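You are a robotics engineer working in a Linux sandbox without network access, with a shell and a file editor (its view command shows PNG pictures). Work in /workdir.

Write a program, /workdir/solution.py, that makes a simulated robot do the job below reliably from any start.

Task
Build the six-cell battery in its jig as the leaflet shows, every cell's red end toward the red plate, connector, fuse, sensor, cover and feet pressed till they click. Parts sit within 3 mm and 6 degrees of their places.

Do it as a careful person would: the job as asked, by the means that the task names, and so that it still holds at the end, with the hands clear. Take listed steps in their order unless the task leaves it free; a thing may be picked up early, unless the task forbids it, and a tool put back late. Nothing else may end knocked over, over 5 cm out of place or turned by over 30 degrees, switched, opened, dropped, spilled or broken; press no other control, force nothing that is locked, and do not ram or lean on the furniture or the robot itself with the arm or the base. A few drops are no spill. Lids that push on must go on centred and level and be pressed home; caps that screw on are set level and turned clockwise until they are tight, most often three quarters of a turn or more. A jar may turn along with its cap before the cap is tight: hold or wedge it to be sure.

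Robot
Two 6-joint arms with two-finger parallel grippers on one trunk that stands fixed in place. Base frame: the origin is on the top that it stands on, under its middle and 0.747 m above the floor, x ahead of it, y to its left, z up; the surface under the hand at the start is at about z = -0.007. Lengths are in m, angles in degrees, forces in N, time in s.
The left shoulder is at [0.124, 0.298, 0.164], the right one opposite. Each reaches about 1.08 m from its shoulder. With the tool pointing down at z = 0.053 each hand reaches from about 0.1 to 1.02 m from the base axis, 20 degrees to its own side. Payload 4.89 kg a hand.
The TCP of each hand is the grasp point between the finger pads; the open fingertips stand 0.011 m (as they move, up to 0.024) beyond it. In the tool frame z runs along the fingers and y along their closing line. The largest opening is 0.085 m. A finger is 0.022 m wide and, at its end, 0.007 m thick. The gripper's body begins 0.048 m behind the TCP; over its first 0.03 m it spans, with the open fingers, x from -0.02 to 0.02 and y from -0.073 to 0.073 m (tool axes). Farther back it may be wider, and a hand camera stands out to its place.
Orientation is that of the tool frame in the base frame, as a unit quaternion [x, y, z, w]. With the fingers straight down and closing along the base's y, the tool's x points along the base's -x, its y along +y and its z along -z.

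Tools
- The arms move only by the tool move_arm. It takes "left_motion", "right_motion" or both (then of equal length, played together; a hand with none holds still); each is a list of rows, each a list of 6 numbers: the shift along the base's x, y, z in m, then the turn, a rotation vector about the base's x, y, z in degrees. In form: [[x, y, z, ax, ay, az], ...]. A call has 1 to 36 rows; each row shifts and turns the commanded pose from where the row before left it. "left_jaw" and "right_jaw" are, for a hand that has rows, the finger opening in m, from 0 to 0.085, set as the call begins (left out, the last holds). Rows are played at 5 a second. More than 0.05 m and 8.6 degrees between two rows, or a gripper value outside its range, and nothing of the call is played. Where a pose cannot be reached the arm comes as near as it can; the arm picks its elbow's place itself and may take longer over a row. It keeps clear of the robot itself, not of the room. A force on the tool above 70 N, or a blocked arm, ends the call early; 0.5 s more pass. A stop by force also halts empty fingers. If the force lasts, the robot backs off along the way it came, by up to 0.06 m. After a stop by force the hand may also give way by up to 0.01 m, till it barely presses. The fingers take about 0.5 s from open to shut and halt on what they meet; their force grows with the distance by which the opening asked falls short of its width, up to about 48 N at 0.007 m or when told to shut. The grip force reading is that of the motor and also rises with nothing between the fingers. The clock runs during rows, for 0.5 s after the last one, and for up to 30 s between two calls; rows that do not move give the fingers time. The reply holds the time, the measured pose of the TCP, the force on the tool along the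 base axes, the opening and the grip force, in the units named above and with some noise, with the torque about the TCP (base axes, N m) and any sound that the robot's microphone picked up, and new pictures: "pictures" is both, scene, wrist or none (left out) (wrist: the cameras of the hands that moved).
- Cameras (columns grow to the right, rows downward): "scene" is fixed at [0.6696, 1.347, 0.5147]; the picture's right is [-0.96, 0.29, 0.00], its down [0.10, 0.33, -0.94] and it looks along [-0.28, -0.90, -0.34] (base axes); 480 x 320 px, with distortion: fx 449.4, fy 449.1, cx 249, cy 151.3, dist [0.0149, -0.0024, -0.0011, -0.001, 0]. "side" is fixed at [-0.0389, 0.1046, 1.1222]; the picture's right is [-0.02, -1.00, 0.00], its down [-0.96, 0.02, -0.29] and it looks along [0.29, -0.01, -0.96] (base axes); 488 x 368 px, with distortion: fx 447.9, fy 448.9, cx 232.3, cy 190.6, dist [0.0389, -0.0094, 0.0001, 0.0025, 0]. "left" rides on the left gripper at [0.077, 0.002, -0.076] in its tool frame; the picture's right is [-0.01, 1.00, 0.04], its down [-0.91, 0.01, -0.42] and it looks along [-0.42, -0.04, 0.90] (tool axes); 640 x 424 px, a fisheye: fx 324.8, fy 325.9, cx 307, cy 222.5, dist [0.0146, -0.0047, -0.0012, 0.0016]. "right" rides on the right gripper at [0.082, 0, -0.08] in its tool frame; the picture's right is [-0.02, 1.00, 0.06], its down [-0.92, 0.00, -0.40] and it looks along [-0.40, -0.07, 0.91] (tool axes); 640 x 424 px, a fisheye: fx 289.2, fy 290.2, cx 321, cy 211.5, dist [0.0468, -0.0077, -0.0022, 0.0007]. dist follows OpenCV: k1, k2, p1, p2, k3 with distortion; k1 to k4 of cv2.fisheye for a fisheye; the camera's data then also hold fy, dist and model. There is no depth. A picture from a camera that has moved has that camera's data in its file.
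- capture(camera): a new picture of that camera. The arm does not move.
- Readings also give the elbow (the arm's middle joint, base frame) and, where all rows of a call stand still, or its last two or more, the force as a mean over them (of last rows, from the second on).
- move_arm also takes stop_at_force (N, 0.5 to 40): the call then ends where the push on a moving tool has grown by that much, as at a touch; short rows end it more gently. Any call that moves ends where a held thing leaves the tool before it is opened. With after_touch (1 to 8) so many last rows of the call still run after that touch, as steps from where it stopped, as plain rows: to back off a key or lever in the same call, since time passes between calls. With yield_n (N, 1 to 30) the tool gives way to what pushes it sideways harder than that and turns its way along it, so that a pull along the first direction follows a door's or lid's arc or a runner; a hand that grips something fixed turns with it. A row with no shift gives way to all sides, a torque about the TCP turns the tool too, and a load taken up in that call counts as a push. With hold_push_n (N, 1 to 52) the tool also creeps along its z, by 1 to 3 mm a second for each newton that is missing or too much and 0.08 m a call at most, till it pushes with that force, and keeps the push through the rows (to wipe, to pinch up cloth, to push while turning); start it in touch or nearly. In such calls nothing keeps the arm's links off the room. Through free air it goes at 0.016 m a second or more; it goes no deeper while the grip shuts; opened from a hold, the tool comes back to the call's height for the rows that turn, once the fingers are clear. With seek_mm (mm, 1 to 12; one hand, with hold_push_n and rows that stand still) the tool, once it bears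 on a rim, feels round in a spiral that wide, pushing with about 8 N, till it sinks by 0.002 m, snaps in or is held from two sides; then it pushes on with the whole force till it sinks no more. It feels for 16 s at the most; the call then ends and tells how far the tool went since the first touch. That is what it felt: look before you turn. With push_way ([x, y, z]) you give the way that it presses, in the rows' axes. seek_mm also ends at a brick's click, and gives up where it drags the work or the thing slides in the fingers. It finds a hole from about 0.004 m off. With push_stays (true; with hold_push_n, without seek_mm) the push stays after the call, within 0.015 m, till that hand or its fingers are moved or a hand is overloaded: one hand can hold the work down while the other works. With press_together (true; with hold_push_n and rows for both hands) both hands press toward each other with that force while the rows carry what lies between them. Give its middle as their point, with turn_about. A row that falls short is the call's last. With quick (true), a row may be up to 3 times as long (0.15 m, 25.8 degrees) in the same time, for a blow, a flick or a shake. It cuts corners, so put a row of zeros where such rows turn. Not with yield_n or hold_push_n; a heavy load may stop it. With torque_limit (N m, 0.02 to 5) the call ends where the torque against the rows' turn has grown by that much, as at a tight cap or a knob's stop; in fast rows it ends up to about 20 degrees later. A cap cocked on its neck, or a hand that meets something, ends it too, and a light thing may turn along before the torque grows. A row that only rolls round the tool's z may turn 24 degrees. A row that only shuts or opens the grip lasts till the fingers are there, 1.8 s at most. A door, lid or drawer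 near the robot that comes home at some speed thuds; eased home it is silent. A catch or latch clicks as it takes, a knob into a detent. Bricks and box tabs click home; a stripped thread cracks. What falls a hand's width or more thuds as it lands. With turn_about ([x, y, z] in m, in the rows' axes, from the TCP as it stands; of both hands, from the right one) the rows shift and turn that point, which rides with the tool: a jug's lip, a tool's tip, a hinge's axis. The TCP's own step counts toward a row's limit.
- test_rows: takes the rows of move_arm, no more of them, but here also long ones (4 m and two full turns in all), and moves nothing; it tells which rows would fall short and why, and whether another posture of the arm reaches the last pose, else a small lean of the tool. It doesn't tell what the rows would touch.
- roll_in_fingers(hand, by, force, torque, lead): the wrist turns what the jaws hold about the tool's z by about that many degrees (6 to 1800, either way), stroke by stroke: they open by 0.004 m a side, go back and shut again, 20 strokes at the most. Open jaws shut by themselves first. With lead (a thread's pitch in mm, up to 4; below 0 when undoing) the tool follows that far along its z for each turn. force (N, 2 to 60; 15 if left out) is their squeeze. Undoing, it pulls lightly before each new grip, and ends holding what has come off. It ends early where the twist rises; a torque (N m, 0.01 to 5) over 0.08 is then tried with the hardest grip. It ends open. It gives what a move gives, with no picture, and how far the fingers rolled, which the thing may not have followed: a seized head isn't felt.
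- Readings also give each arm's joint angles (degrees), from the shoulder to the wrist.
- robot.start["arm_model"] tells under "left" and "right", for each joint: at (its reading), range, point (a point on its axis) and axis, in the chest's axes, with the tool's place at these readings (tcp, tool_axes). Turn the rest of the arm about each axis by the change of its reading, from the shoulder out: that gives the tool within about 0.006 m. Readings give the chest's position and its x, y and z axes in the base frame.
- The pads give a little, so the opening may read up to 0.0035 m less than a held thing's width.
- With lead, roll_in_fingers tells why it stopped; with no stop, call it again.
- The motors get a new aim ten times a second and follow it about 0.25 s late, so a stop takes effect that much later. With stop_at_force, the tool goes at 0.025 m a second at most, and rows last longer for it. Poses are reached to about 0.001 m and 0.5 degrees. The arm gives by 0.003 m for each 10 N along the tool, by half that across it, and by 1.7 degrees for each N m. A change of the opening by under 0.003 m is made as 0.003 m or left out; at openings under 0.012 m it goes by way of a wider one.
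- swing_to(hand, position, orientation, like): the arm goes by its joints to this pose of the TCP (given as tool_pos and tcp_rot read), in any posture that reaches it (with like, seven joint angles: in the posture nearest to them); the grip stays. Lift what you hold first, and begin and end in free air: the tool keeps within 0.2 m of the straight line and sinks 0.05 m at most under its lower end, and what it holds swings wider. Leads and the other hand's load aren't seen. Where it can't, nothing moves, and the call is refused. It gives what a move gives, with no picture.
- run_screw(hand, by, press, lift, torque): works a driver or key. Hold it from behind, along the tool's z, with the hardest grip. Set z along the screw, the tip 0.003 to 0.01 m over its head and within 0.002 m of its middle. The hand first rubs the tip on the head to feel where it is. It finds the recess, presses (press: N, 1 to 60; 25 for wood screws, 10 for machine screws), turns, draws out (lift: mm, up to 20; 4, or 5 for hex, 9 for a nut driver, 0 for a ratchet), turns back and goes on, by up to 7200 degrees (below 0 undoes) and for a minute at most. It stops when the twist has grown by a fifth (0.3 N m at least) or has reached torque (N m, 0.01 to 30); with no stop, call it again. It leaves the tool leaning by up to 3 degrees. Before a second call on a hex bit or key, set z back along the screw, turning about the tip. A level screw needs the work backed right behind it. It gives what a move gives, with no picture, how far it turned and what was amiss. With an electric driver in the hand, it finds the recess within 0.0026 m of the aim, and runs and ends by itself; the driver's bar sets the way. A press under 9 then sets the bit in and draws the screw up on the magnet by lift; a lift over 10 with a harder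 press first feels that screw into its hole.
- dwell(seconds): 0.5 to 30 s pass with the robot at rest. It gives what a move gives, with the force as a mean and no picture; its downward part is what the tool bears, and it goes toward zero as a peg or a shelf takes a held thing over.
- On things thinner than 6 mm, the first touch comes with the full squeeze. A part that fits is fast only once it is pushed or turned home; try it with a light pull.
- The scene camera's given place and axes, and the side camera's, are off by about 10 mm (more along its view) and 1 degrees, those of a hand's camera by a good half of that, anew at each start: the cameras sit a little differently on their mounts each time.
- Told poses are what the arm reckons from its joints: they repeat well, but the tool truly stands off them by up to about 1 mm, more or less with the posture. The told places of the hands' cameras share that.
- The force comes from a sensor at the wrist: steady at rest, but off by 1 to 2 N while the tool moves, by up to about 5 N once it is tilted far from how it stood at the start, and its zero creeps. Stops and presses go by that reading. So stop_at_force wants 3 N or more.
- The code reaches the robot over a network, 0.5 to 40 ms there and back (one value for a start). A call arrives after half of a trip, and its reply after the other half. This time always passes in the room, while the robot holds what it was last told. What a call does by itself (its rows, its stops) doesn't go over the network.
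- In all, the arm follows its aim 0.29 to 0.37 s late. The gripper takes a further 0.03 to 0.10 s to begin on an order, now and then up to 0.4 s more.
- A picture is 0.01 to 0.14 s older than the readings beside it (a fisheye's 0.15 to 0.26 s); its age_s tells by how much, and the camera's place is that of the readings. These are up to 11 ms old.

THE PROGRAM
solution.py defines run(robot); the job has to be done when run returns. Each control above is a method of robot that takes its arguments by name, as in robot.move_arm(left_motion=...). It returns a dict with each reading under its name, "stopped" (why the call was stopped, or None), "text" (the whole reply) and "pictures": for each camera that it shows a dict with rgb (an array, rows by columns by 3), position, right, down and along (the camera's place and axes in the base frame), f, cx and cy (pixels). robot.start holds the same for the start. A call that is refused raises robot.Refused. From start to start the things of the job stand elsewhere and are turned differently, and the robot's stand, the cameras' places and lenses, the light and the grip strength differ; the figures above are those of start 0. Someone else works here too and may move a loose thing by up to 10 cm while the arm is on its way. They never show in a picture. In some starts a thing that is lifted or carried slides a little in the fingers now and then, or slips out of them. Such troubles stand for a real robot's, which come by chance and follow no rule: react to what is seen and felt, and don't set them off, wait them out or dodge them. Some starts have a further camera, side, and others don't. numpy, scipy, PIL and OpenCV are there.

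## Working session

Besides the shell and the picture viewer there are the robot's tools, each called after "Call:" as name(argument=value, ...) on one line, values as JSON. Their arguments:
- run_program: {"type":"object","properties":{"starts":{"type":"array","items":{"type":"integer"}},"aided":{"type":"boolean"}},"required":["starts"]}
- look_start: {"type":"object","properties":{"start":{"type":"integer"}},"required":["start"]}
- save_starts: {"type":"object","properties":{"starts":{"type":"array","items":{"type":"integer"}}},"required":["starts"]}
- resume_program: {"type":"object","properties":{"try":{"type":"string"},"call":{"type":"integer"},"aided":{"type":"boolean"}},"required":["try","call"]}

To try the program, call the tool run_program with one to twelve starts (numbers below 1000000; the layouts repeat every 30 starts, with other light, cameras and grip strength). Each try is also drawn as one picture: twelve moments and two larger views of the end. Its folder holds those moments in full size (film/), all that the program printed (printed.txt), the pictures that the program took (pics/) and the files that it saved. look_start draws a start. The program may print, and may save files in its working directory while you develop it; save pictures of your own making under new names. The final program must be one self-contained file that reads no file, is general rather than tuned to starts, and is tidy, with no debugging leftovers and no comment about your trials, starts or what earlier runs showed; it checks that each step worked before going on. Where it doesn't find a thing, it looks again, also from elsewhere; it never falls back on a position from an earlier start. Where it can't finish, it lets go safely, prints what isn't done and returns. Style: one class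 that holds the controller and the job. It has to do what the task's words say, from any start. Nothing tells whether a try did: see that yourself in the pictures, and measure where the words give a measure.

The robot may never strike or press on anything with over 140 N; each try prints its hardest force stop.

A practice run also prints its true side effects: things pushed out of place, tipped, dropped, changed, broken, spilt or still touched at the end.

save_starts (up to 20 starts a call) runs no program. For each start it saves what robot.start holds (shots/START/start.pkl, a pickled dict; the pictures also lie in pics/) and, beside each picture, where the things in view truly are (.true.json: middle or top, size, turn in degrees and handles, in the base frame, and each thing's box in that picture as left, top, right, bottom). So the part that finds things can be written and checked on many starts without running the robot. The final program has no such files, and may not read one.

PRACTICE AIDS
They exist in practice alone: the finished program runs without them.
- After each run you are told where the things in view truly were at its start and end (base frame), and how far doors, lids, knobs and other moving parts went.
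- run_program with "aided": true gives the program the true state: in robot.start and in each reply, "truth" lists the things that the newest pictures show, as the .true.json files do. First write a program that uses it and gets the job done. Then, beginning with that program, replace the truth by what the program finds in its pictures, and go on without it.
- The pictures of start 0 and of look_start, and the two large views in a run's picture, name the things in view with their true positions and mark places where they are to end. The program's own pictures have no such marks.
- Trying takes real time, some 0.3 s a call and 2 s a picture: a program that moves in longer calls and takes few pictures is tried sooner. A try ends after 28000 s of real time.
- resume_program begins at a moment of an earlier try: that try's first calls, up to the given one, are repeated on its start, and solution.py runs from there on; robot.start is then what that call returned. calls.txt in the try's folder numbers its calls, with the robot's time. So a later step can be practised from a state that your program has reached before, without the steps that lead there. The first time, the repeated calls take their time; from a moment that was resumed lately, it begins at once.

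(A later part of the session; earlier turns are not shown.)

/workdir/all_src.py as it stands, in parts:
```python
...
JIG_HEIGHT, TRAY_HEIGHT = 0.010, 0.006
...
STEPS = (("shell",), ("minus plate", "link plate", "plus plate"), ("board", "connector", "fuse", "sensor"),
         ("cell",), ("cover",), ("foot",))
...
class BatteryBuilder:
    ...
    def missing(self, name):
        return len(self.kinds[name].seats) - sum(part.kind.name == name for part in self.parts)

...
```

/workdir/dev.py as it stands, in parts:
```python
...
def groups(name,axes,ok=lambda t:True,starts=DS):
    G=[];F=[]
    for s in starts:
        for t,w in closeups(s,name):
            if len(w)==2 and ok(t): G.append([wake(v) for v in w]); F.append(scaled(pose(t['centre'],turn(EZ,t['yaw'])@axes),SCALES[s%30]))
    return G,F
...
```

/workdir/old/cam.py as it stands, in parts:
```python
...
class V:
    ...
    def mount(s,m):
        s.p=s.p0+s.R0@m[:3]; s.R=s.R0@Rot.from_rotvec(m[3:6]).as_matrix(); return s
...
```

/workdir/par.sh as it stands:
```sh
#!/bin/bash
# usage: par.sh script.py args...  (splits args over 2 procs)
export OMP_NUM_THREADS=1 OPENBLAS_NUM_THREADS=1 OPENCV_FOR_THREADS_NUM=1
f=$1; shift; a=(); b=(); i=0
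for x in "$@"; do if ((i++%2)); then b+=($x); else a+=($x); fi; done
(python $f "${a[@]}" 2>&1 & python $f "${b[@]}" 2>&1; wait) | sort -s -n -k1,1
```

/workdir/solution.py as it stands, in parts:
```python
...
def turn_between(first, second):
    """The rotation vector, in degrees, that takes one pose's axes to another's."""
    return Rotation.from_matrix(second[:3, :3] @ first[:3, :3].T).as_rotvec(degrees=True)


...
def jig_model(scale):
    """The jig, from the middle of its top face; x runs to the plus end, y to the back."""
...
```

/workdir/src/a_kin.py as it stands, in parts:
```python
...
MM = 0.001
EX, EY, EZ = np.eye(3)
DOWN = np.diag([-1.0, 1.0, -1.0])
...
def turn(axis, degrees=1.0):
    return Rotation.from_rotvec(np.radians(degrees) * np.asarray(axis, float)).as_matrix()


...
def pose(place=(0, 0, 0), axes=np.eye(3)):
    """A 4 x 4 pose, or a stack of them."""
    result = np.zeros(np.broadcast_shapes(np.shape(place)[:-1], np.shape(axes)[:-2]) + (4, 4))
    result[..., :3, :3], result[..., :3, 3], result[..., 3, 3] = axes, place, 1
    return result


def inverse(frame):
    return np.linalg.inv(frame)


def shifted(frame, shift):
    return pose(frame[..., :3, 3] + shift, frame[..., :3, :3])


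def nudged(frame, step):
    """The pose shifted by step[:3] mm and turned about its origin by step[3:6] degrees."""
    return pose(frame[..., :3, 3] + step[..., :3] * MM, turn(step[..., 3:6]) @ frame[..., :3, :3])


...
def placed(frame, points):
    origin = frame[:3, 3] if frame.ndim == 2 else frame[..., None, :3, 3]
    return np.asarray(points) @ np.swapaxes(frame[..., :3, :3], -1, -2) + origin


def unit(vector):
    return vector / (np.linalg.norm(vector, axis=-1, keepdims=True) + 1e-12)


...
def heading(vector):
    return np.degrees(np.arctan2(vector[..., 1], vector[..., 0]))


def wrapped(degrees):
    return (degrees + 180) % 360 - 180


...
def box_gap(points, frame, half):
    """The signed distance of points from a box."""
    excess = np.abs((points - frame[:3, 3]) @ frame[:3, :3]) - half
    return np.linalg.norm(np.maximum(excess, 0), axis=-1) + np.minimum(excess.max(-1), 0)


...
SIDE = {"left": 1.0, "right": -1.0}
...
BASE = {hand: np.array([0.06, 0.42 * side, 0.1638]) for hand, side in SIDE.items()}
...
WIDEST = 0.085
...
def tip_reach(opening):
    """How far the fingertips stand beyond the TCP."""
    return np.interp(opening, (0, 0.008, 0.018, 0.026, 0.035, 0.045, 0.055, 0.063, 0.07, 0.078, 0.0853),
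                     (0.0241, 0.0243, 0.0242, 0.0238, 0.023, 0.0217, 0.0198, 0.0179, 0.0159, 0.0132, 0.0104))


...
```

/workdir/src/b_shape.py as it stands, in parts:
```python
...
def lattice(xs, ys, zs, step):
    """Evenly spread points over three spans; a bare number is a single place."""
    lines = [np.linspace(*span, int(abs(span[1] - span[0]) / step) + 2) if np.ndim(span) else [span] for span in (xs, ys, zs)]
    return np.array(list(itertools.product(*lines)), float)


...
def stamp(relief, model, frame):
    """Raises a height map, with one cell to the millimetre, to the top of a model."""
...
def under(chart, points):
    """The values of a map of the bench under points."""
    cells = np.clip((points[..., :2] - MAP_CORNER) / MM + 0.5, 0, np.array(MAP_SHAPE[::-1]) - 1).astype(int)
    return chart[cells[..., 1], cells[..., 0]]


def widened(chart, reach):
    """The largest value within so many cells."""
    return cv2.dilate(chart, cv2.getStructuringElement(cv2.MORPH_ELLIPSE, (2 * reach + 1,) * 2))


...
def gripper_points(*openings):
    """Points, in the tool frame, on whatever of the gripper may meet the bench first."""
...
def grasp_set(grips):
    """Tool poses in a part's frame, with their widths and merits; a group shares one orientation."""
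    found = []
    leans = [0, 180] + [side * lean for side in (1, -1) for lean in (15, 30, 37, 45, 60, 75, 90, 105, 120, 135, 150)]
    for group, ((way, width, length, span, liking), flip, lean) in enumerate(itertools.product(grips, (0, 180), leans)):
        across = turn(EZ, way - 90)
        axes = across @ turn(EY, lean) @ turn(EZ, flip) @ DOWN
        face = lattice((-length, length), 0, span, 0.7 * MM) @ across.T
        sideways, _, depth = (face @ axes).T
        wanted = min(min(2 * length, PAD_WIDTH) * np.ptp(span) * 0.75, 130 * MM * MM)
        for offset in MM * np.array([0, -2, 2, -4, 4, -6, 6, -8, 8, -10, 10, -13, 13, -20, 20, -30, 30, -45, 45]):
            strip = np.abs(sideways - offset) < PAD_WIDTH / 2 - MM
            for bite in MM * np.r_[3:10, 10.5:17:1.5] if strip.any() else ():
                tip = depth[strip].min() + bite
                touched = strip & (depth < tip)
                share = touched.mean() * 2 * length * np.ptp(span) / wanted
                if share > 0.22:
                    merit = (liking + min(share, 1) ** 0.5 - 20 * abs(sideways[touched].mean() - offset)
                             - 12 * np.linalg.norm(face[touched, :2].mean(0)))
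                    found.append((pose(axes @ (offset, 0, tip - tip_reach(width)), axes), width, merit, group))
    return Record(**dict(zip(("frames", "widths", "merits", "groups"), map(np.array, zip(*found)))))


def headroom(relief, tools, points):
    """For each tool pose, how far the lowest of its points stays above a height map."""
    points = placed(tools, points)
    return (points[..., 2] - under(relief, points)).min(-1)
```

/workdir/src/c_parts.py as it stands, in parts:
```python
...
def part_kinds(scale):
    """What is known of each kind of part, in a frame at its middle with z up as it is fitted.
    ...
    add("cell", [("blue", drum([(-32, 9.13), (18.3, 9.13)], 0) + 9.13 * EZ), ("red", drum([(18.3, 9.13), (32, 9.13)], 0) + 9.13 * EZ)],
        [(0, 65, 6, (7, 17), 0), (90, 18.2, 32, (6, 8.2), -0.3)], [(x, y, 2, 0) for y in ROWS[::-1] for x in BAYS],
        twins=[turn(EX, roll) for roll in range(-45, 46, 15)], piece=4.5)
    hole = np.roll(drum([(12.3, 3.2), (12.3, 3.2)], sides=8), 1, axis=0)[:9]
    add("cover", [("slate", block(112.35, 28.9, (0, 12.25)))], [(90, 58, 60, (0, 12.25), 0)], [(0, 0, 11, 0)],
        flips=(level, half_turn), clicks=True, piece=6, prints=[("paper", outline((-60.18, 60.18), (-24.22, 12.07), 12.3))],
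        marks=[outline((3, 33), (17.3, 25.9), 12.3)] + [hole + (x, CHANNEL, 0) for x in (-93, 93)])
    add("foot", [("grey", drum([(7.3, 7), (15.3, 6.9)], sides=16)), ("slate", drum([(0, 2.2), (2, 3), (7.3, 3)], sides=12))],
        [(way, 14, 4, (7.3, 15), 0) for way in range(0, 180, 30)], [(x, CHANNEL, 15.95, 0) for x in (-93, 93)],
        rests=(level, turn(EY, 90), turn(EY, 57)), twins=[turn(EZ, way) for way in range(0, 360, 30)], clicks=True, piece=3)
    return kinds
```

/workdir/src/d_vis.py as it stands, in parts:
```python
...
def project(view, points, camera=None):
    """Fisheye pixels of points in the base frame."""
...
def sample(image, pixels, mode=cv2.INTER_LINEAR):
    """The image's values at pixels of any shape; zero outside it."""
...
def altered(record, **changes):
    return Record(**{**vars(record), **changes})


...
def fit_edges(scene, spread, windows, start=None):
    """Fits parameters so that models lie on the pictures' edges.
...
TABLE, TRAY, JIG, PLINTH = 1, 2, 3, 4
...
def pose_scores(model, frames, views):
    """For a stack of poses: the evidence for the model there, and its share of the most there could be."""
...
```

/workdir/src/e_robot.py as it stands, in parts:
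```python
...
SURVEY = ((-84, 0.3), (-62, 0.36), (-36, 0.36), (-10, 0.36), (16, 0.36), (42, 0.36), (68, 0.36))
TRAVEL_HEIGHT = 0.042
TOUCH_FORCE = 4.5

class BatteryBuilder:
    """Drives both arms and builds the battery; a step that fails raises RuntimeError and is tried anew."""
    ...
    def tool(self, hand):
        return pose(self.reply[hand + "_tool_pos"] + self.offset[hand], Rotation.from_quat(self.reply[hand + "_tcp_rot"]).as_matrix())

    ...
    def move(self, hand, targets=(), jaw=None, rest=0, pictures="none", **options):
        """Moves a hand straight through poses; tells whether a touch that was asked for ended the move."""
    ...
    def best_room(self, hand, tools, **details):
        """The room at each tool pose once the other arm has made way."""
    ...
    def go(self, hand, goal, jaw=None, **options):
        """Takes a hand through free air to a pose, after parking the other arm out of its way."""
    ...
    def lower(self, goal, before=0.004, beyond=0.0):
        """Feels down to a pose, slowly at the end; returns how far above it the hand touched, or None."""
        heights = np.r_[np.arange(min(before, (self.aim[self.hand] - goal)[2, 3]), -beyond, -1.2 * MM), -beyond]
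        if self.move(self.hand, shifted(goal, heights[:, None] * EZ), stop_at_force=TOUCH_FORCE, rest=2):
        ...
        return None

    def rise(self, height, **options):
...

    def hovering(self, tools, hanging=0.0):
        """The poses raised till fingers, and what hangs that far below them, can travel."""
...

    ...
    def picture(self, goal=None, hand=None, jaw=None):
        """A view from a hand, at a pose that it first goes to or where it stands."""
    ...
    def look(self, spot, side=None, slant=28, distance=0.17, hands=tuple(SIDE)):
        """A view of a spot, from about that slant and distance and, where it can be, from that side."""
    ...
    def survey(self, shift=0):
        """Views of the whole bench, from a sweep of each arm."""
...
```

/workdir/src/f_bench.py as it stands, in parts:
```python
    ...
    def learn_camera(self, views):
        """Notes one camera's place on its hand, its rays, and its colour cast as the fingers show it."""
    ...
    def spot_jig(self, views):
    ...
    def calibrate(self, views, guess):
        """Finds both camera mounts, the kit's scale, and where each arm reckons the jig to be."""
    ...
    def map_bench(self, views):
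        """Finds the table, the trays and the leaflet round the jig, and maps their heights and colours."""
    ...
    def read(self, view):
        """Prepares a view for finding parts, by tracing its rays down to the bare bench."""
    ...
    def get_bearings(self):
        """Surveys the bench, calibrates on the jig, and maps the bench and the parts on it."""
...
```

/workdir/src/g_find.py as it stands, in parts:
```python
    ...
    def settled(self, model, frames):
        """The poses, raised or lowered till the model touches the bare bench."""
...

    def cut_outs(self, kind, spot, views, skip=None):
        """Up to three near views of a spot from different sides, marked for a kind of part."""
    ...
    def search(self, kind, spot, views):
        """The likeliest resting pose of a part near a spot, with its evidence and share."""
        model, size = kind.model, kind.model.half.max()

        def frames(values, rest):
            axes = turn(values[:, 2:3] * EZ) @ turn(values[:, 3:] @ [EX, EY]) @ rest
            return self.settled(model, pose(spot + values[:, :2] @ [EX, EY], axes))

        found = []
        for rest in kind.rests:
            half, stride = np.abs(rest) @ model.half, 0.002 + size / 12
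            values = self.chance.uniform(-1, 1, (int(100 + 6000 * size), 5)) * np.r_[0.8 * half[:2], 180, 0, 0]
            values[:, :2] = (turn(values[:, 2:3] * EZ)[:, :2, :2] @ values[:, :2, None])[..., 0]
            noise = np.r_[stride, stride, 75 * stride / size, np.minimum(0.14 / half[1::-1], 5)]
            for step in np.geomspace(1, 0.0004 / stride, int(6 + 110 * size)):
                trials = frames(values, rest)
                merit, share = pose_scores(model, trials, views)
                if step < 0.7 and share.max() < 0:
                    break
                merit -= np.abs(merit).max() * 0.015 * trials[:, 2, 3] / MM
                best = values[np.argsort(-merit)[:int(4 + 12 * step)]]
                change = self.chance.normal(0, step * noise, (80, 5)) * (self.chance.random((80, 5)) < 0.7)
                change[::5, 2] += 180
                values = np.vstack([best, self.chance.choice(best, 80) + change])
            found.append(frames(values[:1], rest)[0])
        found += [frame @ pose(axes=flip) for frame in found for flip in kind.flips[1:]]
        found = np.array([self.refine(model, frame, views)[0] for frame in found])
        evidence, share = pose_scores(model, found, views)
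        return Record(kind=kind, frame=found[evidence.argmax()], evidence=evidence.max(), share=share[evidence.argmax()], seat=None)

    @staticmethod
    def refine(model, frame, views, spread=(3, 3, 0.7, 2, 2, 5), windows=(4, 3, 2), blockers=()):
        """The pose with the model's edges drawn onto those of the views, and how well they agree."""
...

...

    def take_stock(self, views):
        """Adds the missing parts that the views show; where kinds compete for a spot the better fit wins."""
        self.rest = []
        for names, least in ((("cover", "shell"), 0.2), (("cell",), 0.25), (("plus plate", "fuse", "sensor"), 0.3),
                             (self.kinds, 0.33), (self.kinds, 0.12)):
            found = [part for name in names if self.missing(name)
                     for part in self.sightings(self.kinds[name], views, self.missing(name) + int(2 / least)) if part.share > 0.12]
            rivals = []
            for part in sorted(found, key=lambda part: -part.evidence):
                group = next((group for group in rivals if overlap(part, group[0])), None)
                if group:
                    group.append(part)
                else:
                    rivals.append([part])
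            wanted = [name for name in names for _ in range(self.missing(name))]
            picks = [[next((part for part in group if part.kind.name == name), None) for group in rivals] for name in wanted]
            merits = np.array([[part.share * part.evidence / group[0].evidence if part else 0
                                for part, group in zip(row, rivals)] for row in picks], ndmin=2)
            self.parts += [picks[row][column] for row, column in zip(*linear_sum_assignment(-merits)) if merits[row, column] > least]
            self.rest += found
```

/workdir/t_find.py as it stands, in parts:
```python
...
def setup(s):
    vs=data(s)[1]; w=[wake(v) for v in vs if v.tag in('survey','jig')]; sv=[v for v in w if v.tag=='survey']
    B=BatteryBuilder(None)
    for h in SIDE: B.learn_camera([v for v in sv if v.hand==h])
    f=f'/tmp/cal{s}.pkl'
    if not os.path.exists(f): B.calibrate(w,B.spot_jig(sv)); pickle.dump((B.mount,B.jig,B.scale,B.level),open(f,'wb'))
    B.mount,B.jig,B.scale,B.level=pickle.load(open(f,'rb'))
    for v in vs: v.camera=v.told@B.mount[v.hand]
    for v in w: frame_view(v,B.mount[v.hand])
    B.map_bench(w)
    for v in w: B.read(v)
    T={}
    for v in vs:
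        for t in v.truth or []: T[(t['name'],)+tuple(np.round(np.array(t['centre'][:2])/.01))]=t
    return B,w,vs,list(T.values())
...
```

```bash
cd /workdir && python - <<'E'
p='src/g_find.py'; s=open(p).read()
s=s.replace("        self.rest = []\n","").replace("            self.rest += found\n","")
s=s.replace("share=share[evidence.argmax()], seat=None)","share=share[evidence.argmax()],\n                      views=[], seat=None)")
s+='''
    def find_again(self, part, spot):
        """Forgets where a part was, and looks for it round a spot."""
        self.parts = [other for other in self.parts if other is not part]
        first = self.look(spot, None, 12, 0.29)
        second = self.look(spot, heading(spot - first.camera[:3, 3]) + 70, 22, 0.29)
        self.take_stock([self.read(first), self.read(second)], 0.25)

    def fetch(self, name):
        """The nearest loose part of a kind; the bench is searched anew if none is known."""
        for shift in (0, 11, None):
            loose = [part for part in self.parts if part.kind.name == name and part.seat is None]
            if loose:
                return min(loose, key=lambda part: np.linalg.norm(part.frame[:3, 3] - BASE[self.hand]))
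            if shift is not None:
                self.take_stock([self.read(view) for view in self.survey(shift)])
        raise RuntimeError(f"no {name} was found")

    def examine(self, part):
        """Pins a loose part down, and which way round it lies, from close views on both its long sides."""
        kind, spot = part.kind, part.frame[:3, 3]
        side = heading(part.frame[:3, 0]) + 90
        side += 180 * (abs(wrapped(side - heading(self.aim[self.hand][:3, 0]))) > 90)
        views = [self.read(self.look(spot, side + way, 38 if kind.sign else 28, 0.145 + 0.4 * kind.model.half[0])) for way in (0, 180)]
        views = self.cut_outs(kind, spot, views, part)
        found = self.search(kind, spot, views)
        if found.share < 0.12:
            self.find_again(part, spot)
            raise RuntimeError(f"the {kind.name} wasn't where it had been seen")
        part.frame, part.views = found.frame, views
        if kind.sign:
            flips = [found.frame @ pose(axes=flip) for flip in kind.flips]
            marks = [max(lettering(kind.sign, flip @ pose(axes=twin), view) for twin in kind.twins for view in views) for flip in flips]
            part.frame = self.refine(kind.model, flips[np.argmax(marks)], views)[0]

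    def confirm(self, part, view):
        """Corrects a part's pose from the hand that is about to take it."""
        kind, spot = part.kind, part.frame[:3, 3]
        views = self.cut_outs(kind, spot, [view], part)
        frame, support = self.refine(kind.model, part.frame, views, (3, 3, 0.05, 0.1, 0.1, 3), (6, 4, 3, 2))
        if not views or support < 0.25 or pose_scores(kind.model, frame[None], views)[1][0] < 0.08:
            self.find_again(part, spot)
            raise RuntimeError(f"the {kind.name} has moved")
        part.frame = frame
'''
s=s.replace("def take_stock(self, views):","def take_stock(self, views, faintest=0.12):").replace("(self.kinds, 0.12))","(self.kinds, faintest))")
open(p,'w').write(s)
open('src/d_vis.py','a').write('''

def lettering(sign, frame, view):
    """How strongly a patch on a part is patterned in a view; nothing where it can't be seen."""
    points, normal = placed(frame, sign[0]), frame[:3, :3] @ sign[1]
    pixels = project(view, points)
    if unit(view.camera[:3, 3] - points[0]) @ normal < 0.25 or sample(view.clear, pixels).min() == 0:
        return 0.0
    return np.log(sample(view.image, pixels) + 25).std(0).mean()
''')
E
cat > src/h_plan.py <<'E'

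    # ------------------------------------------------------------ planning

    def relief(self, skip=None):
        """The heights of the bench and of all parts but one."""
        relief = self.ground.copy()
        for part in self.parts:
            if part is not skip:
                stamp(relief, part.kind.model, part.frame)
        return relief

    def fitted(self, name):
        return [part for part in self.parts if part.kind.name == name and part.seat is not None]

    def seat_pose(self, kind):
        """The next free seat for a kind of part, and its pose."""
        seat = min(set(range(len(kind.seats))) - {part.seat for part in self.fitted(kind.name)})
        shell = self.fitted("shell")
        return seat, (shell[0].frame if shell else shifted(self.jig, kind.model.half[2] * EZ)) @ kind.seats[seat]

    def free_spots(self, part, relief):
        """Some places on the bare table, with room round them, that both arms reach with ease."""
        space = cv2.distanceTransform(np.uint8((relief < self.level + MM) & (self.paint == TABLE)), cv2.DIST_L2, 3) * MM
        spots = placed(self.jig, lattice((-0.45, 0.45), (-0.26, 0.3), -JIG_HEIGHT, 0.01))
        reaches = np.array([np.linalg.norm((spots - BASE[hand])[:, :2], axis=1) for hand in SIDE])
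        spare = under(space, spots) - part.kind.model.half[0]
        merit = (np.minimum(spare, 0.05) - 0.4 * np.abs(reaches - reaches.clip(0.36, 0.7)).sum(0)
                 - 0.6 * np.maximum(0.2 - np.linalg.norm(spots[:, :2], axis=1), 0) - (spare < 0.008))
        chosen = []
        while len(chosen) < 5:
            chosen.append(spots[merit.argmax()])
            merit[np.linalg.norm(spots - chosen[-1], axis=1) < 0.07] -= 0.5
        return chosen

    def picks(self, kind, frame, reliefs):
        """The ways to take a part at a pose, as (hand, indices of grasps, their merits, opening)."""
        grasps = kind.grasps
        tools = frame @ grasps.frames
        for width, slack in itertools.product(np.unique(grasps.widths), (0.012, 0.006)):
            opening = min(width + slack, WIDEST)
            index = np.flatnonzero((grasps.widths == width) & (tools[:, 2, 2] < -0.44) & (np.abs(tools[:, 2, 1]) < 0.5))
            near, wide = (headroom(relief, tools[index], gripper_points(width, opening)) for relief in reliefs)
            merits = (grasps.merits[index] - 1.2 * tools[index, 2, 2] + 60 * np.minimum(near, 0.0025)
                      + 60 * np.clip(wide, -0.004, 0) + 40 * slack)
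            index, merits = index[near > 0.6 * MM], merits[near > 0.6 * MM]
            if len(index):
                keys = np.c_[grasps.groups[index], (tools[index, :3, 3] / 0.005).round()]
                _, some, spread = np.unique(keys, return_index=True, return_inverse=True, axis=0)
                for hand in SIDE:
                    ease = self.ease(hand, tools[index[some]], opening)[spread.ravel()]
                    yield hand, index[ease > -1], (merits + ease)[ease > -1], opening

    def ease(self, hand, tools, opening):
        """How much low tool poses suit an arm; -1 where it can't get there and away again."""
        room = np.minimum(self.best_room(hand, tools, opening=opening, low=True), self.best_room(hand, self.hovering(tools, 0.015), opening=opening))
        reach = np.linalg.norm(tools[:, :3, 3] - BASE[hand], axis=1)
        return np.where(room > 0.002, 25 * np.minimum(room, 0.01) - 0.3 * reach - np.maximum(reach - 0.8, 0) + 0.03 * (hand == self.hand), -1)

    def transfers(self, part, picks, goals, relief, seat):
        """The ways to bring a part to any of some goals, best first."""
        kind, found = part.kind, []
        longest_drop = 0.3 * MM if seat is None else 0.012 if kind.name == "cell" else 0.003
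        for hand, index, merits, opening in picks:
            if not len(index):
                continue
            width, options = kind.grasps.widths[index[0]], []
            points = gripper_points(width, width + RELEASE)
            for rank, (goal, twin) in enumerate(itertools.product(goals, pose(axes=np.array(kind.twins)))):
                tools = goal @ twin @ kind.grasps.frames[index]
                able = np.flatnonzero(tools[:, 2, 2] < (-0.9 if seat is not None and kind.model.half[0] < 0.1 else -0.68))
                drops = np.maximum(MM - headroom(relief, tools[able], points), 0)
                total = merits[able] - 70 * drops - (1 if seat is None else 6) * (1 + tools[able, 2, 2]) - 0.3 * rank / len(goals) / len(kind.twins)
                order = np.argsort(-total)
                order = order[drops[order] < longest_drop]
                for best in order[np.unique(kind.grasps.groups[index[able[order]]], return_index=True)[1]]:
                    options.append(Record(part=part, hand=hand, grasp=kind.grasps.frames[index[able[best]]], width=width, opening=opening,
                                          goal=goal @ twin, twin=twin, seat=seat, merit=total[best]))
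            options = sorted(options, key=lambda option: -option.merit)[:400]
            if options:
                ease = self.ease(hand, np.array([option.goal @ option.grasp for option in options]), width + RELEASE)
                found += [altered(option, merit=option.merit + each) for option, each in zip(options, ease) if each > -1]
        return sorted(found, key=lambda option: -option.merit)

    def plan(self, part, frame, stages=(0, 1, 2)):
        """The next move for a part: to its seat (0), else upright (1) or lying (2) onto a free spot; or None."""
        kind, relief = part.kind, self.relief(part)
        reliefs = widened(relief, 2), widened(relief, 5)
        picks = list(self.picks(kind, frame, reliefs))
        for stage in stages:
            if stage == 0:
                seat, goal = self.seat_pose(kind)
                options = self.transfers(part, picks, [goal], widened(relief, 1), seat)
            else:
                rest = kind.rests[min(stage, len(kind.rests)) - 1]
                goals = [pose(spot, turn(EZ, way) @ rest) for spot in self.free_spots(part, relief) for way in range(0, 360, 30)]
                options = self.transfers(part, picks, self.settled(kind.model, np.array(goals)), reliefs[1], None)
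            for option in options[:60:6]:
                if stage < 2 or self.plan(part, option.goal, (1,)):
                    return option
        return None
E
cat > src/i_job.py <<'E'

    # ------------------------------------------------------------ handling

    def pick(self, plan):
        """Takes a part as planned and lifts it."""
        part, hand = plan.part, plan.hand
        hover = self.hovering(part.frame @ plan.grasp, 0.015)
        wide = self.best_room(hand, hover[None])[0] > 0
        self.confirm(part, self.read(self.picture(hover, hand, WIDEST if wide else plan.opening)))
        relief, grip = widened(self.relief(part), 1), part.frame @ plan.grasp
        spare, spare_open = (headroom(relief, grip, gripper_points(opening)) for opening in (plan.width, plan.opening))
        self.move(hand, [shifted(grip, 0.022 * EZ)], plan.opening, rest=2)
        feel = spare_open + 0.002 if min(spare, spare_open) < 0.0018 else 0
        touch = self.lower(grip, 0.003, feel)
        if touch is not None:
            if touch > 0.003:
                raise RuntimeError(f"a finger landed on something beside the {part.kind.name}")
            part.frame = shifted(part.frame, np.clip(touch + spare_open, -0.002, 0.002) * EZ)
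            grip = shifted(grip, (touch + tip_reach(plan.width) - tip_reach(plan.opening) + np.clip(spare, 0.0006, 0.0018)) * EZ)
        if feel or touch is not None:
            self.move(hand, [grip])
        self.move(hand, jaw=plan.width - SQUEEZE, rest=3)
        if not plan.width - 0.004 < self.opening(hand) < plan.width + 0.0025:
            raise RuntimeError(f"the fingers didn't close on the {part.kind.name}")
        self.load = altered(plan, held=inverse(self.tool(hand)) @ part.frame)
        self.load.held = squared_up(self.load.held, inverse(plan.grasp))
        self.move(hand, [self.hovering(self.aim[hand], 0.015)])

    def sight_load(self, view):
        """Measures how the part sits in the fingers."""
        model, held = self.load.part.kind.model, self.load.held
        spread = (3, 0.15, 0.25, 0.3, 3, 0.3)
        fits = [fit_edges(lambda values: [(view, view.camera, model, view.tool @ nudged(held, values), ())], spread, (4, 3, 2, 1.5), start)
                for start in np.outer((0, -2, 2), np.eye(6)[0])]
        step, support = max(fits, key=lambda fit: fit[1][0] - 0.01 * abs(fit[0][0]))
        self.load.held = nudged(held, step)
        return support[0]

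    def sight_jig(self, view):
        """Measures the shell's place in the jig; returns the correction for where this arm reckons the jig to be."""
        host = (self.fitted("cover") + self.fitted("shell"))[:1]
        fronts = [(part.kind.model, part.frame) for part in self.parts if part.seat is not None]
        if self.load:
            fronts.append((self.load.part.kind.model, view.tool @ self.load.held))

        def unpack(values):
            return [nudged(self.jig, step) @ inverse(self.jig) for step in (values[:6], np.r_[values[6:8], 0, 0, 0, values[8]])]

        def scene(values):
            error, slide = unpack(values)
            return [(view, view.camera, self.jig_shape, error @ self.jig, fronts)] + [
                (view, view.camera, part.kind.model, error @ slide @ part.frame, [each for each in fronts if each[1] is not part.frame]) for part in host]

        values, _ = fit_edges(scene, (1, 1, 0.5, 0.15, 0.15, 0.3, 0.3, 0.3, 0.15), (5, 3, 2, 1.5))
        error, slide = unpack(values)
        for part in self.parts:
            if part.seat is not None:
                part.frame = slide @ part.frame
        return error

    def release(self):
        self.move(self.hand, jaw=self.load.width + RELEASE, rest=2)
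        self.load = None

    def set_down(self):
        """Puts the held part on the free spot of its plan."""
        load = self.load
        self.sight_load(self.picture(self.hovering(load.goal @ inverse(load.held), 0.015)))
        place = load.goal @ inverse(load.held)
        self.lower(place, 0.004, 0.002)
        load.part.frame = load.goal
        self.release()
        self.move(self.hand, [self.hovering(self.aim[self.hand])], load.opening)

    def insert(self):
        """Puts the held part into its seat."""
        load, hand = self.load, self.hand
        part, kind = load.part, load.part.kind
        relief = widened(self.relief(part), 1)
        entry = -headroom(widened(relief, 4), load.goal, np.vstack([kind.model.corners, kind.model.middles]))
        self.go(hand, self.hovering(load.goal @ inverse(load.held), 0.015))
        for attempt in range(5):
            self.move(hand, [shifted(load.goal @ inverse(load.held), (entry + 0.004) * EZ)])
            view = self.picture()
            self.sight_load(view)
            error = self.sight_jig(view)
            load.goal = error @ self.seat_pose(kind)[1] @ load.twin
            place = load.goal @ inverse(load.held)
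            drop = max(MM - headroom(relief, inverse(error) @ place, gripper_points(load.width, load.width + RELEASE)), 0)
            self.move(hand, [shifted(place, (entry + 0.002) * EZ)])
            touch = self.lower(shifted(place, drop * EZ), entry + MM - drop)
            if touch is None or touch + drop < 0.003:
                break
        else:
            raise RuntimeError(f"the {kind.name} didn't go into its seat")
        part.seat, part.frame = self.seat_pose(kind)
        self.release()
        self.rise(0.03)
        self.press(part, load.goal @ inverse(load.twin))

    def press(self, part, frame):
        """Presses a part home with the shut fingers."""
        hand, kind = self.hand, part.kind
        top = pose(frame[:3, 3] + (kind.model.half[2] + tip_reach(0)) * EZ, turn(EZ, heading(self.aim[hand][:3, 1]) - 90) @ DOWN)
        self.move(hand, [shifted(top, 0.016 * EZ)], 0, rest=2)
        self.lower(top, 0.006, 0.003)
        for force in (10, 25, 40, 52) if kind.clicks else (10, 25):
            self.move(hand, rest=3, hold_push_n=force)
        self.aim[hand] = self.tool(hand)
        self.move(hand, [self.hovering(top, 0.015)])
        self.move(hand, jaw=WIDEST, rest=1)
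        self.picture()

    def recover(self):
        """Lets go of whatever is held, close over what is under it, and draws the hand up."""
        hand = self.hand
        if self.load:
            self.load.part.frame = self.tool(hand) @ self.load.held
            self.load = None
        self.move(hand, jaw=self.opening(hand) + 0.008, rest=1)
        self.move(hand, [self.hovering(self.aim[hand])])

    # ------------------------------------------------------------ the job

    def advance(self, part, stages=(0, 1, 2)):
        """Makes one move with a loose part."""
        if part.kind.name != "cell":
            self.examine(part)
        plan = self.plan(part, part.frame, stages)
        if not plan:
            raise RuntimeError(f"there is no way to take the {part.kind.name}")
        self.pick(plan)
        if plan.seat is None:
            self.set_down()
        else:
            self.insert()

    def in_the_way(self):
        """The loose parts that lie where the shell goes, or the fingers beside it."""
        half = self.kinds["shell"].model.half + (0.008, 0.018, 0.03)
        return [part for part in self.parts if part.seat is None and part.kind.name != "shell"
                and box_gap(placed(part.frame, part.kind.model.points), self.jig, half).min() < 0]

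    def fit(self, name):
        """Fits all parts of a kind."""
        failures = 0
        while len(self.fitted(name)) < len(self.kinds[name].seats):
            try:
                if self.in_the_way() and name in ("shell", "cover"):
                    self.advance(self.in_the_way()[0], (1, 2))
                else:
                    self.advance(self.fetch(name))
            except RuntimeError as trouble:
                print(f"{name}: {trouble}")
                self.recover()
                failures += 1
                if failures > 3:
                    raise

    def build(self):
        self.get_bearings()
        for step in STEPS:
            for name in step:
                self.fit(name)


def run(robot):
    BatteryBuilder(robot).build()
E
sed -i 's/^TOUCH_FORCE = 4.5/TOUCH_FORCE = 4.5\nSQUEEZE, RELEASE = 0.008, 0.004/' src/e_robot.py
cat runs/010_start32/calls.txt | head -5; ls runs/010_start32 | head; python - <<'E'
import pickle
r=pickle.load(open('/workdir/shots/0/start.pkl','rb')); print(r.keys()); print(type(r['left_tool_pos']), type(r['pictures']['left']['position']))
E
grep -il "stop" runs/00[3-6]*/printed.txt; grep -h -i "stop" runs/00[3-6]*/printed.txt | head -5 | cut -c1-400
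```

```text
1 0.0 s test_rows
2 3.3 s move_arm
3 3.3 s test_rows
4 5.2 s move_arm
5 5.2 s test_rows
calls.txt
film
film.png
pics
printed.txt
solution.py
views.pkl
dict_keys(['stopped', 'text', 'time', 'left_tool_pos', 'left_tcp_rot', 'left_contact_force', 'left_ft_torque', 'left_opening', 'left_grasp_force', 'left_joint angles', 'left_elbow', 'right_tool_pos', 'right_tcp_rot', 'right_contact_force', 'right_ft_torque', 'right_opening', 'right_grasp_force', 'right_joint angles', 'right_elbow', 'chest position', 'chest axes', 'pictures', 'arm_model'])
<class 'list'> <class 'numpy.ndarray'>
runs/003_start0/printed.txt
runs/005_start0/printed.txt
taken dict_keys(['stopped', 'text', 'taken', 'truth', 'pictures'])
dict_keys(['stopped', 'text', 'time', 'left_tool_pos', 'left_tcp_rot', 'left_contact_force', 'left_ft_torque', 'left_opening', 'left_grasp_force', 'left_joint angles', 'left_elbow', 'right_tool_pos', 'right_tcp_rot', 'right_contact_force', 'right_ft_torque', 'right_opening', 'right_grasp_force', 'right_joint angles', 'right_elbow', "right joints allow a turn about the tool's z of", 'chest position
[0.106, -0.259, 0.03] {'stopped': None, 'text': "right hand would fall short: row 1, 2 (row 1: the arm would meet the robot's body; short by 0.061 m and 0.0 degrees; no clear posture reaches the last pose from here; it does with the tool turned by [-30.0, -5.0, 1.0] degrees about the base axes)", 'right hand would fall short': "row 1, 2 (row 1: the arm would meet the robot's body; short by 0.061 m
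[0.224, -0.478, 0.03] {'stopped': None, 'text': "right hand would fall short: row 1, 2 (row 1: the arm would meet the robot's body; short by 0.097 m and 0.0 degrees; another posture of the arm reaches the last pose)", 'right hand would fall short': "row 1, 2 (row 1: the arm would meet the robot's body; short by 0.097 m and 0.0 degrees; another posture of the arm reaches the last pose)", 'pictures'
[0.27, -0.478, 0.03] {'stopped': None, 'text': "right hand would fall short: row 2 (row 2: the arm would meet the robot's body; short by 0.044 m and 0.0 degrees; no clear posture reaches the last pose from here; it does with the tool turned by [-15.0, -3.0, 0.0] degrees about the base axes)", 'right hand would fall short': "row 2 (row 2: the arm would meet the robot's body; short by 0.044 m and 0.
```

```bash
cd /workdir && python - <<'E'
p='src/i_job.py'; s=open(p).read()
s=s.replace("""        self.load = altered(plan, held=inverse(self.tool(hand)) @ part.frame)
        self.load.held = squared_up(self.load.held, inverse(plan.grasp))
""","""        planned = inverse(plan.grasp)
        self.load = altered(plan, held=shifted(planned, (inverse(self.tool(hand)) @ part.frame - planned)[:3, 3] * [1, 0, 1]))
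""")
open(p,'w').write(s)
E
cat > tail.py <<'E'


# ---- development tail
import pickle, time, traceback, sys, glob
np.set_printoptions(precision=1, suppress=True, linewidth=200)
_LOG = open('log.txt', 'w'); _T0 = time.time(); _S = Record(n=0, t=0.0, views=0, truth={}, B=None)
def L(*a): print('%d %.0fs' % (_S.n, _S.t), *a, file=_LOG, flush=True)
_print = print
def print(*a, **k):
    if 'file' in k: return _print(*a, **k)
    L('!!', *a); _print(*a)
class Spy:
    def __init__(s, r): s.r = r; s.start = r.start; s.Refused = r.Refused
    def __getattr__(s, name):
        def call(*a, **k):
            r = getattr(s.r, name)(*a, **k); _S.n += 1; _S.t = r.get('time', _S.t)
            if r.get('truth') and r.get('pictures'): _S.truth = r['truth']
            if name == 'test_rows':
                if 'fall short' in r['text']: L('  test', r['text'][:260])
            else:
                h = 'left' if 'left_motion' in k else 'right'
                extra = {x: r[x] for x in r if not x.startswith(('left', 'right', 'chest')) and x not in ('text', 'time', 'pictures', 'truth') and r[x]}
                if extra or 'hold_push_n' in k or (h + '_jaw' in k and not np.any(k[h + '_motion'])) or np.linalg.norm(r[h + '_contact_force']) > 8:
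                    L('    ', h[0], {x: round(v, 4) for x, v in k.items() if isinstance(v, (int, float))}, np.array(r[h + '_tool_pos']) * 1000, 'F', np.array(r[h + '_contact_force']), 'open %.1f/%.0f' % (r[h + '_opening'] * 1000, r[h + '_grasp_force']), str(extra)[:300] if extra else '')
            return r
        return call
def _true(name, frame):
    c = [t for t in _S.truth if name in t['name']]
    if not c: return ''
    t = min(c, key=lambda t: np.linalg.norm(frame[:3, 3] - t['centre']))
    return 'est-true %s yaw %.0f tilt %s' % ((frame[:3, 3] - t['centre']) * 1000, wrapped(heading(frame[:3, 0]) - t['yaw']), t['tilt'])
def _d(a, b): return np.r_[(b - a)[:3, 3] * 1000, turn_between(a, b)]
def _wrap(name):
    def deco(f):
        old = getattr(BatteryBuilder, name); setattr(BatteryBuilder, name, lambda B, *a, **k: f(B, lambda: old(B, *a, **k), *a)); return f
    return deco
def _state(B):
    d = {k: v for k, v in vars(B).items() if k not in ('robot', 'reply') + _BIG}
    d['parts'] = [altered(p, kind=p.kind.name, views=[]) for p in B.parts]
    if B.load: d['load'] = altered(B.load, part=[p is B.load.part for p in B.parts].index(True))
    return d
_BIG = ('ground', 'paint', 'fussy', 'surface', 'rays', 'kinds', 'jig_shape')
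@_wrap('picture')
def _(B, f, *a):
    v = f(); _S.views += 1; fr = sys._getframe(); names = []
    while fr: names.append(fr.f_code.co_name); fr = fr.f_back
    tag = [n for n in names if hasattr(BatteryBuilder, n) and n not in ('picture', 'look')][0]
    w = altered(v, png=cv2.imencode('.png', v.image.astype(np.uint8))[1], tag=tag, n=_S.n, truth=_S.truth, state=_state(B)); del w.image, w.lit, w.clear
    with open('views.bin', 'ab') as o: pickle.dump(w, o)
    return v
@_wrap('get_bearings')
def _(B, f):
    f(); import zlib; open('big.bin', 'wb').write(zlib.compress(pickle.dumps({k: getattr(B, k) for k in _BIG[:5]}), 1))
    L('scale %.4f level %.1f' % (B.scale, B.level * 1000), 'jig', B.jig[:3, 3] * 1000, '%.1f' % heading(B.jig[:3, 0]), 'offset', B.offset['left'] * 1000)
@_wrap('take_stock')
def _(B, f, *a):
    n = len(B.parts); f(); L('stock', '; '.join('%s %s %.2f' % (p.kind.name[:5], (p.frame[:2, 3] * 1000).astype(int), p.share) for p in B.parts[n:]), 'MISSING', [k for k in B.kinds if B.missing(k)])
@_wrap('advance')
def _(B, f, part, *a):
    pickle.dump(_state(B), open('state_%d.pkl' % _S.n, 'wb')); L('==', part.kind.name, part.frame[:3, 3] * 1000, 'wall %.0f' % (time.time() - _T0)); return f()
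@_wrap('examine')
def _(B, f, part, *a):
    f(); L('  examined up', part.frame[2, :3], _true(part.kind.name, part.frame))
@_wrap('confirm')
def _(B, f, part, *a):
    o = part.frame; f(); L('  confirmed', _d(o, part.frame), _true(part.kind.name, part.frame))
@_wrap('pick')
def _(B, f, p):
    L('  plan', p.hand, 'seat', p.seat, 'w %.0f/%.0f' % (p.width * 1000, p.opening * 1000), 'tilt %.0f>%.0f' % tuple(np.degrees(np.arccos(-min(1, max(-1, (x @ p.grasp)[2, 2])))) for x in (p.part.frame, p.goal)), 'tip', placed(p.grasp, tip_reach(p.width) * EZ) * 1000, 'merit %.2f' % p.merit, p.goal[:3, 3] * 1000); return f()
@_wrap('sight_load')
def _(B, f, v, *a):
    o = B.load.held; r = f(); L('  load', _d(o, B.load.held), 'sup', r and round(r, 2), _true(B.load.part.kind.name, v.tool @ B.load.held)); return r
@_wrap('sight_jig')
def _(B, f, *a):
    r = f(); s = B.fitted('shell'); L('  jig', _d(B.jig, r @ B.jig), 'shell', _d(B.jig, s[0].frame)[[0, 1, 5]] if s else ''); return r
@_wrap('lower')
def _(B, f, goal, *a):
    r = f(); L('  lower', r if r is None else '%.1f' % (r * 1000), 'err', _d(goal, B.tool(B.hand))[:3]); return r
def run(robot):
    B = _S.B = BatteryBuilder(Spy(robot))
    if RESUME:
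        import zlib, shutil
        d = glob.glob('/workdir/runs/%s*' % RESUME[0])[0]; _S.n = RESUME[1]; shutil.copy(d + '/big.bin', '.')
        vars(B).update(pickle.load(open(d + '/state_%d.pkl' % RESUME[1], 'rb'))); vars(B).update(pickle.loads(zlib.decompress(open(d + '/big.bin', 'rb').read())))
        B.kinds, B.jig_shape = part_kinds(B.scale), jig_model(B.scale)
        for p in B.parts: p.kind = B.kinds[p.kind]
        B.get_bearings = lambda: None
    try: (globals().get('probe') or BatteryBuilder.build)(B)
    except Exception: L(traceback.format_exc()[-1500:]); _print('EXC', traceback.format_exc()[-200:])
    L('done wall %.0f cpu %.0f' % (time.time() - _T0, time.process_time()))
E
cat > mk.sh <<'E'
#!/bin/bash
# mk.sh [try call [probe.py]] : dev solution (src + tail); mk.sh final : plain
cd /workdir
if [ "$1" = final ]; then cat src/*.py > solution.py; else
R=None; [ -n "$1" ] && [ "$1" != - ] && R="('$1', $2)"
(cat src/*.py; echo "RESUME = $R"; cat tail.py $3) > solution.py; fi
python -m py_compile solution.py && wc -l solution.py
E
chmod +x mk.sh; ./mk.sh
sed -i 's/B.calibrate(w,B.spot_jig(sv)); pickle.dump((B.mount,B.jig,B.scale,B.level),open(f,.wb.))/pass/' t_find.py && python - <<'E'
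p='/workdir/t_find.py'; s=open(p).read()
a=s.index("    B=BatteryBuilder(None)"); b=s.index("    B.map_bench(w)")
s=s[:a]+'''    B=BatteryBuilder(Record(start=pickle.load(open('/workdir/shots/0/start.pkl','rb'))))
    for h in SIDE: B.learn_camera([v for v in sv if v.hand==h])
    B.calibrate(w,B.spot_jig(sv))
    for v in vs:
        if not hasattr(v,'image'): v.told=shifted(v.told,B.offset[v.hand]); v.tool=shifted(v.tool,B.offset[v.hand]); v.camera=v.told@B.mount[v.hand]
    B.rest=[]
'''+s[b:]
open(p,'w').write(s)
E
cat > t_plan.py <<'E'
from t_find import *
def show(p): return 'NONE' if not p else '%s seat %s w %.0f/%.0f tilt %.0f>%.0f tip %s m %.2f'%((p.hand[0],p.seat,p.width*1000,p.opening*1000)+tuple(np.degrees(np.arccos(-np.clip((x@p.grasp)[2,2],-1,1))) for x in (p.part.frame,p.goal))+((placed(p.grasp,tip_reach(p.width)*EZ)*1000).round(),p.merit))
if __name__=='__main__':
  for s in map(int,sys.argv[1:]):
    B,w,vs,T=setup(s); B.take_stock(w); print({n:len(k.grasps.frames) for n,k in B.kinds.items()})
    for p in B.in_the_way():
        t0=time.time(); m=B.plan(p,p.frame,(1,2)); print(s,'clear',p.kind.name,show(m),'%.1fs'%(time.time()-t0)); p.frame=m.goal
    for n in sum(STEPS,()):
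        for p in [p for p in B.parts if p.kind.name==n]:
            out=[]; t0=time.time()
            for k in range(4):
                m=B.plan(p,p.frame); out.append(show(m))
                if not m or m.seat is not None: break
                p.frame=m.goal
            p.seat,p.frame=B.seat_pose(p.kind); print(s,n,' -> '.join(out),'%.1fs'%(time.time()-t0))
E
python t_plan.py 30
```

```text
1620 solution.py
{'shell': 6940, 'minus plate': 13084, 'link plate': 13084, 'plus plate': 13084, 'board': 6620, 'connector': 12624, 'fuse': 12208, 'sensor': 12144, 'cell': 14252, 'cover': 6900, 'foot': 39240}
30 clear foot l seat None w 13/25 tilt 2>0 tip [0. 0. 1.] m 3.04 154.6s
30 shell l seat 0 w 55/67 tilt 2>0 tip [ 0.  0. -6.] m 3.05 0.9s
30 minus plate l seat 0 w 5/17 tilt 5>0 tip [0. 0. 1.] m 3.05 0.7s
30 link plate r seat 0 w 5/17 tilt 2>0 tip [0. 0. 1.] m 2.84 1.1s
30 link plate l seat 1 w 5/17 tilt 7>0 tip [0. 0. 1.] m 3.04 0.8s
30 plus plate NONE 0.8s
30 board r seat 0 w 2/14 tilt 9>0 tip [-8.  0.  1.] m 2.98 0.8s
30 connector l seat None w 26/38 tilt 46>45 tip [-0.  5. -1.] m 1.44 -> l seat 0 w 7/19 tilt 0>0 tip [0. 0. 3.] m 3.05 1.3s
30 fuse r seat None w 15/27 tilt 5>0 tip [ 0. -2. -0.] m 2.58 -> r seat None w 15/27 tilt 53>37 tip [-0.  7. -1.] m 1.30 -> r seat 0 w 7/19 tilt 0>0 tip [4. 0. 1.] m 2.81 2.4s
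30 sensor r seat None w 11/23 tilt 2>0 tip [ 0. -2. -0.] m 2.65 -> r seat None w 11/23 tilt 53>37 tip [-0.  7. -1.] m 1.29 -> r seat 0 w 7/19 tilt 0>0 tip [0. 0. 1.] m 2.83 2.5s
30 cell r seat 0 w 61/73 tilt 3>0 tip [0. 0. 0.] m 2.36 0.8s
30 cell l seat 1 w 61/73 tilt 3>0 tip [0. 0. 0.] m 2.29 0.8s
30 cell r seat 2 w 61/73 tilt 24>0 tip [ 0. -2. -1.] m 2.27 0.9s
30 cell r seat 3 w 61/73 tilt 5>0 tip [0. 0. 0.] m 2.35 0.9s
30 cell r seat 4 w 61/73 tilt 10>0 tip [ 0. -0.  1.] m 2.36 1.0s
30 cell r seat 5 w 61/73 tilt 8>0 tip [0. 0. 0.] m 2.27 0.7s
30 cover l seat 0 w 55/67 tilt 1>0 tip [ 0.  0. -1.] m 3.09 0.5s
30 foot l seat 0 w 13/25 tilt 3>0 tip [0. 0. 1.] m 3.07 2.9s
30 foot r seat 1 w 13/25 tilt 0>0 tip [0. 0. 1.] m 3.03 2.9s
```

```bash
cd /workdir && python - <<'E'
p='src/g_find.py'; s=open(p).read()
a=s.index("            found.append(frames(values[:1], rest)[0])"); b=s.index("    @staticmethod\n    def refine")
s=s[:a]+'''            leaning, level = frames(values[0] * np.array([[1, 1, 1, 1, 1], [1, 1, 1, 0, 0]]), rest)
            flat = np.ptp(under(self.ground, placed(level, 0.6 * model.points))) < MM
            for flip in pose(axes=np.array([flip for flip in kind.flips if (rest @ flip)[2, 2] > -0.7])):
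                found.append((self.refine(model, leaning @ flip, views)[0], 0.8 if flat else 1))
                if flat:
                    found.append((self.refine(model, self.settled(model, level @ flip), views, SLIDING)[0], 1))
        poses, priors = map(np.array, zip(*found))
        evidence, share = pose_scores(model, poses, views)
        best = np.argmax(evidence * priors)
        return Record(kind=kind, frame=poses[best], evidence=evidence[best], share=share[best], seat=None)

'''+s[b:]
s=s.replace("(3, 3, 0.05, 0.1, 0.1, 3), (6, 4, 3, 2)","SLIDING, (6, 4, 3, 2)").replace("part.frame, part.views = found.frame, views","part.frame = found.frame").replace("flips[np.argmax(marks)], views)[0]","flips[np.argmax(marks)], views, SLIDING)[0]")
open(p,'w').write(s)
p='src/e_robot.py'; s=open(p).read()
s=s.replace("TRAVEL_HEIGHT = ","SLIDING = (3, 3, 0.01, 0.01, 0.01, 4)\nTRAVEL_HEIGHT = ")
open(p,'w').write(s)
p='src/h_plan.py'; s=open(p).read()
s=s.replace("        for hand, index, merits, opening in picks:\n","        twins = pose(axes=np.array(kind.twins if seat is not None or len(kind.twins) < 3 else [np.eye(3)]))\n        for hand, index, merits, opening in picks:\n").replace("pose(axes=np.array(kind.twins)))):","twins)):").replace("/ len(kind.twins)\n","/ len(twins)\n")
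open(p,'w').write(s)
p='src/b_shape.py'; s=open(p).read()
s=s.replace("10.5:17:1.5] if strip.any() else ():","10.5:17:1.5] if strip.any() and abs(offset) < 1.5 * np.abs(sideways).max() else ():")
open(p,'w').write(s)
p='src/c_parts.py'; s=open(p).read()
s=s.replace("for way in range(0, 180, 30)]","for way in range(0, 180, 45)]").replace("range(0, 360, 30)], clicks","range(0, 360, 45)], clicks")
open(p,'w').write(s)
p='t_plan.py'; s=open(p).read()
s=s.replace("print(s,n,' -> '.join(out),'%.1fs'%(time.time()-t0))","(len(out)>1 or 'tilt 0>0' not in out[0] and ' w 6' not in out[0] or 'NONE' in out) and print(s,n,' -> '.join(out),'%.1fs'%(time.time()-t0))").replace("; print({n:len(k.grasps.frames) for n,k in B.kinds.items()})","")
open(p,'w').write(s)
E
./par.sh t_plan.py 30 33
```

```text
30 clear foot l seat None w 13/25 tilt 0>0 tip [0. 0. 1.] m 3.04 7.8s
30 shell l seat 0 w 55/67 tilt 2>0 tip [ 0.  0. -7.] m 3.05 0.8s
30 plus plate l seat 0 w 5/17 tilt 5>0 tip [0. 0. 1.] m 3.03 0.7s
30 connector l seat None w 26/38 tilt 45>45 tip [-0.  5. -1.] m 1.45 -> l seat 0 w 7/19 tilt 0>0 tip [0. 0. 3.] m 3.05 1.1s
30 fuse r seat None w 15/27 tilt 0>0 tip [ 0. -2. -0.] m 2.61 -> r seat None w 15/27 tilt 53>37 tip [-0.  7. -1.] m 1.30 -> r seat 0 w 7/19 tilt 0>0 tip [4. 0. 1.] m 2.81 2.0s
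30 sensor r seat None w 11/23 tilt 0>0 tip [ 0. -2. -0.] m 2.68 -> r seat None w 11/23 tilt 53>37 tip [-0.  7. -1.] m 1.29 -> r seat 0 w 7/19 tilt 0>0 tip [0. 0. 1.] m 2.83 2.1s
33 link plate NONE 2.3s
33 connector r seat None w 26/38 tilt 0>0 tip [ 0. -2. -0.] m 2.70 -> r seat None w 26/38 tilt 45>45 tip [-0.  5. -0.] m 1.38 -> r seat 0 w 7/19 tilt 0>0 tip [0. 0. 2.] m 3.08 2.3s
33 fuse NONE 0.2s
33 sensor l seat None w 11/23 tilt 52>37 tip [-0.  7. -1.] m 1.16 -> r seat 0 w 7/19 tilt 0>0 tip [0. 0. 1.] m 2.89 0.7s
33 cover l seat 0 w 54/66 tilt 4>0 tip [-4.  0. -1.] m 2.97 0.5s
```

```bash
cd /workdir && ./mk.sh
```

```text
1626 solution.py
```

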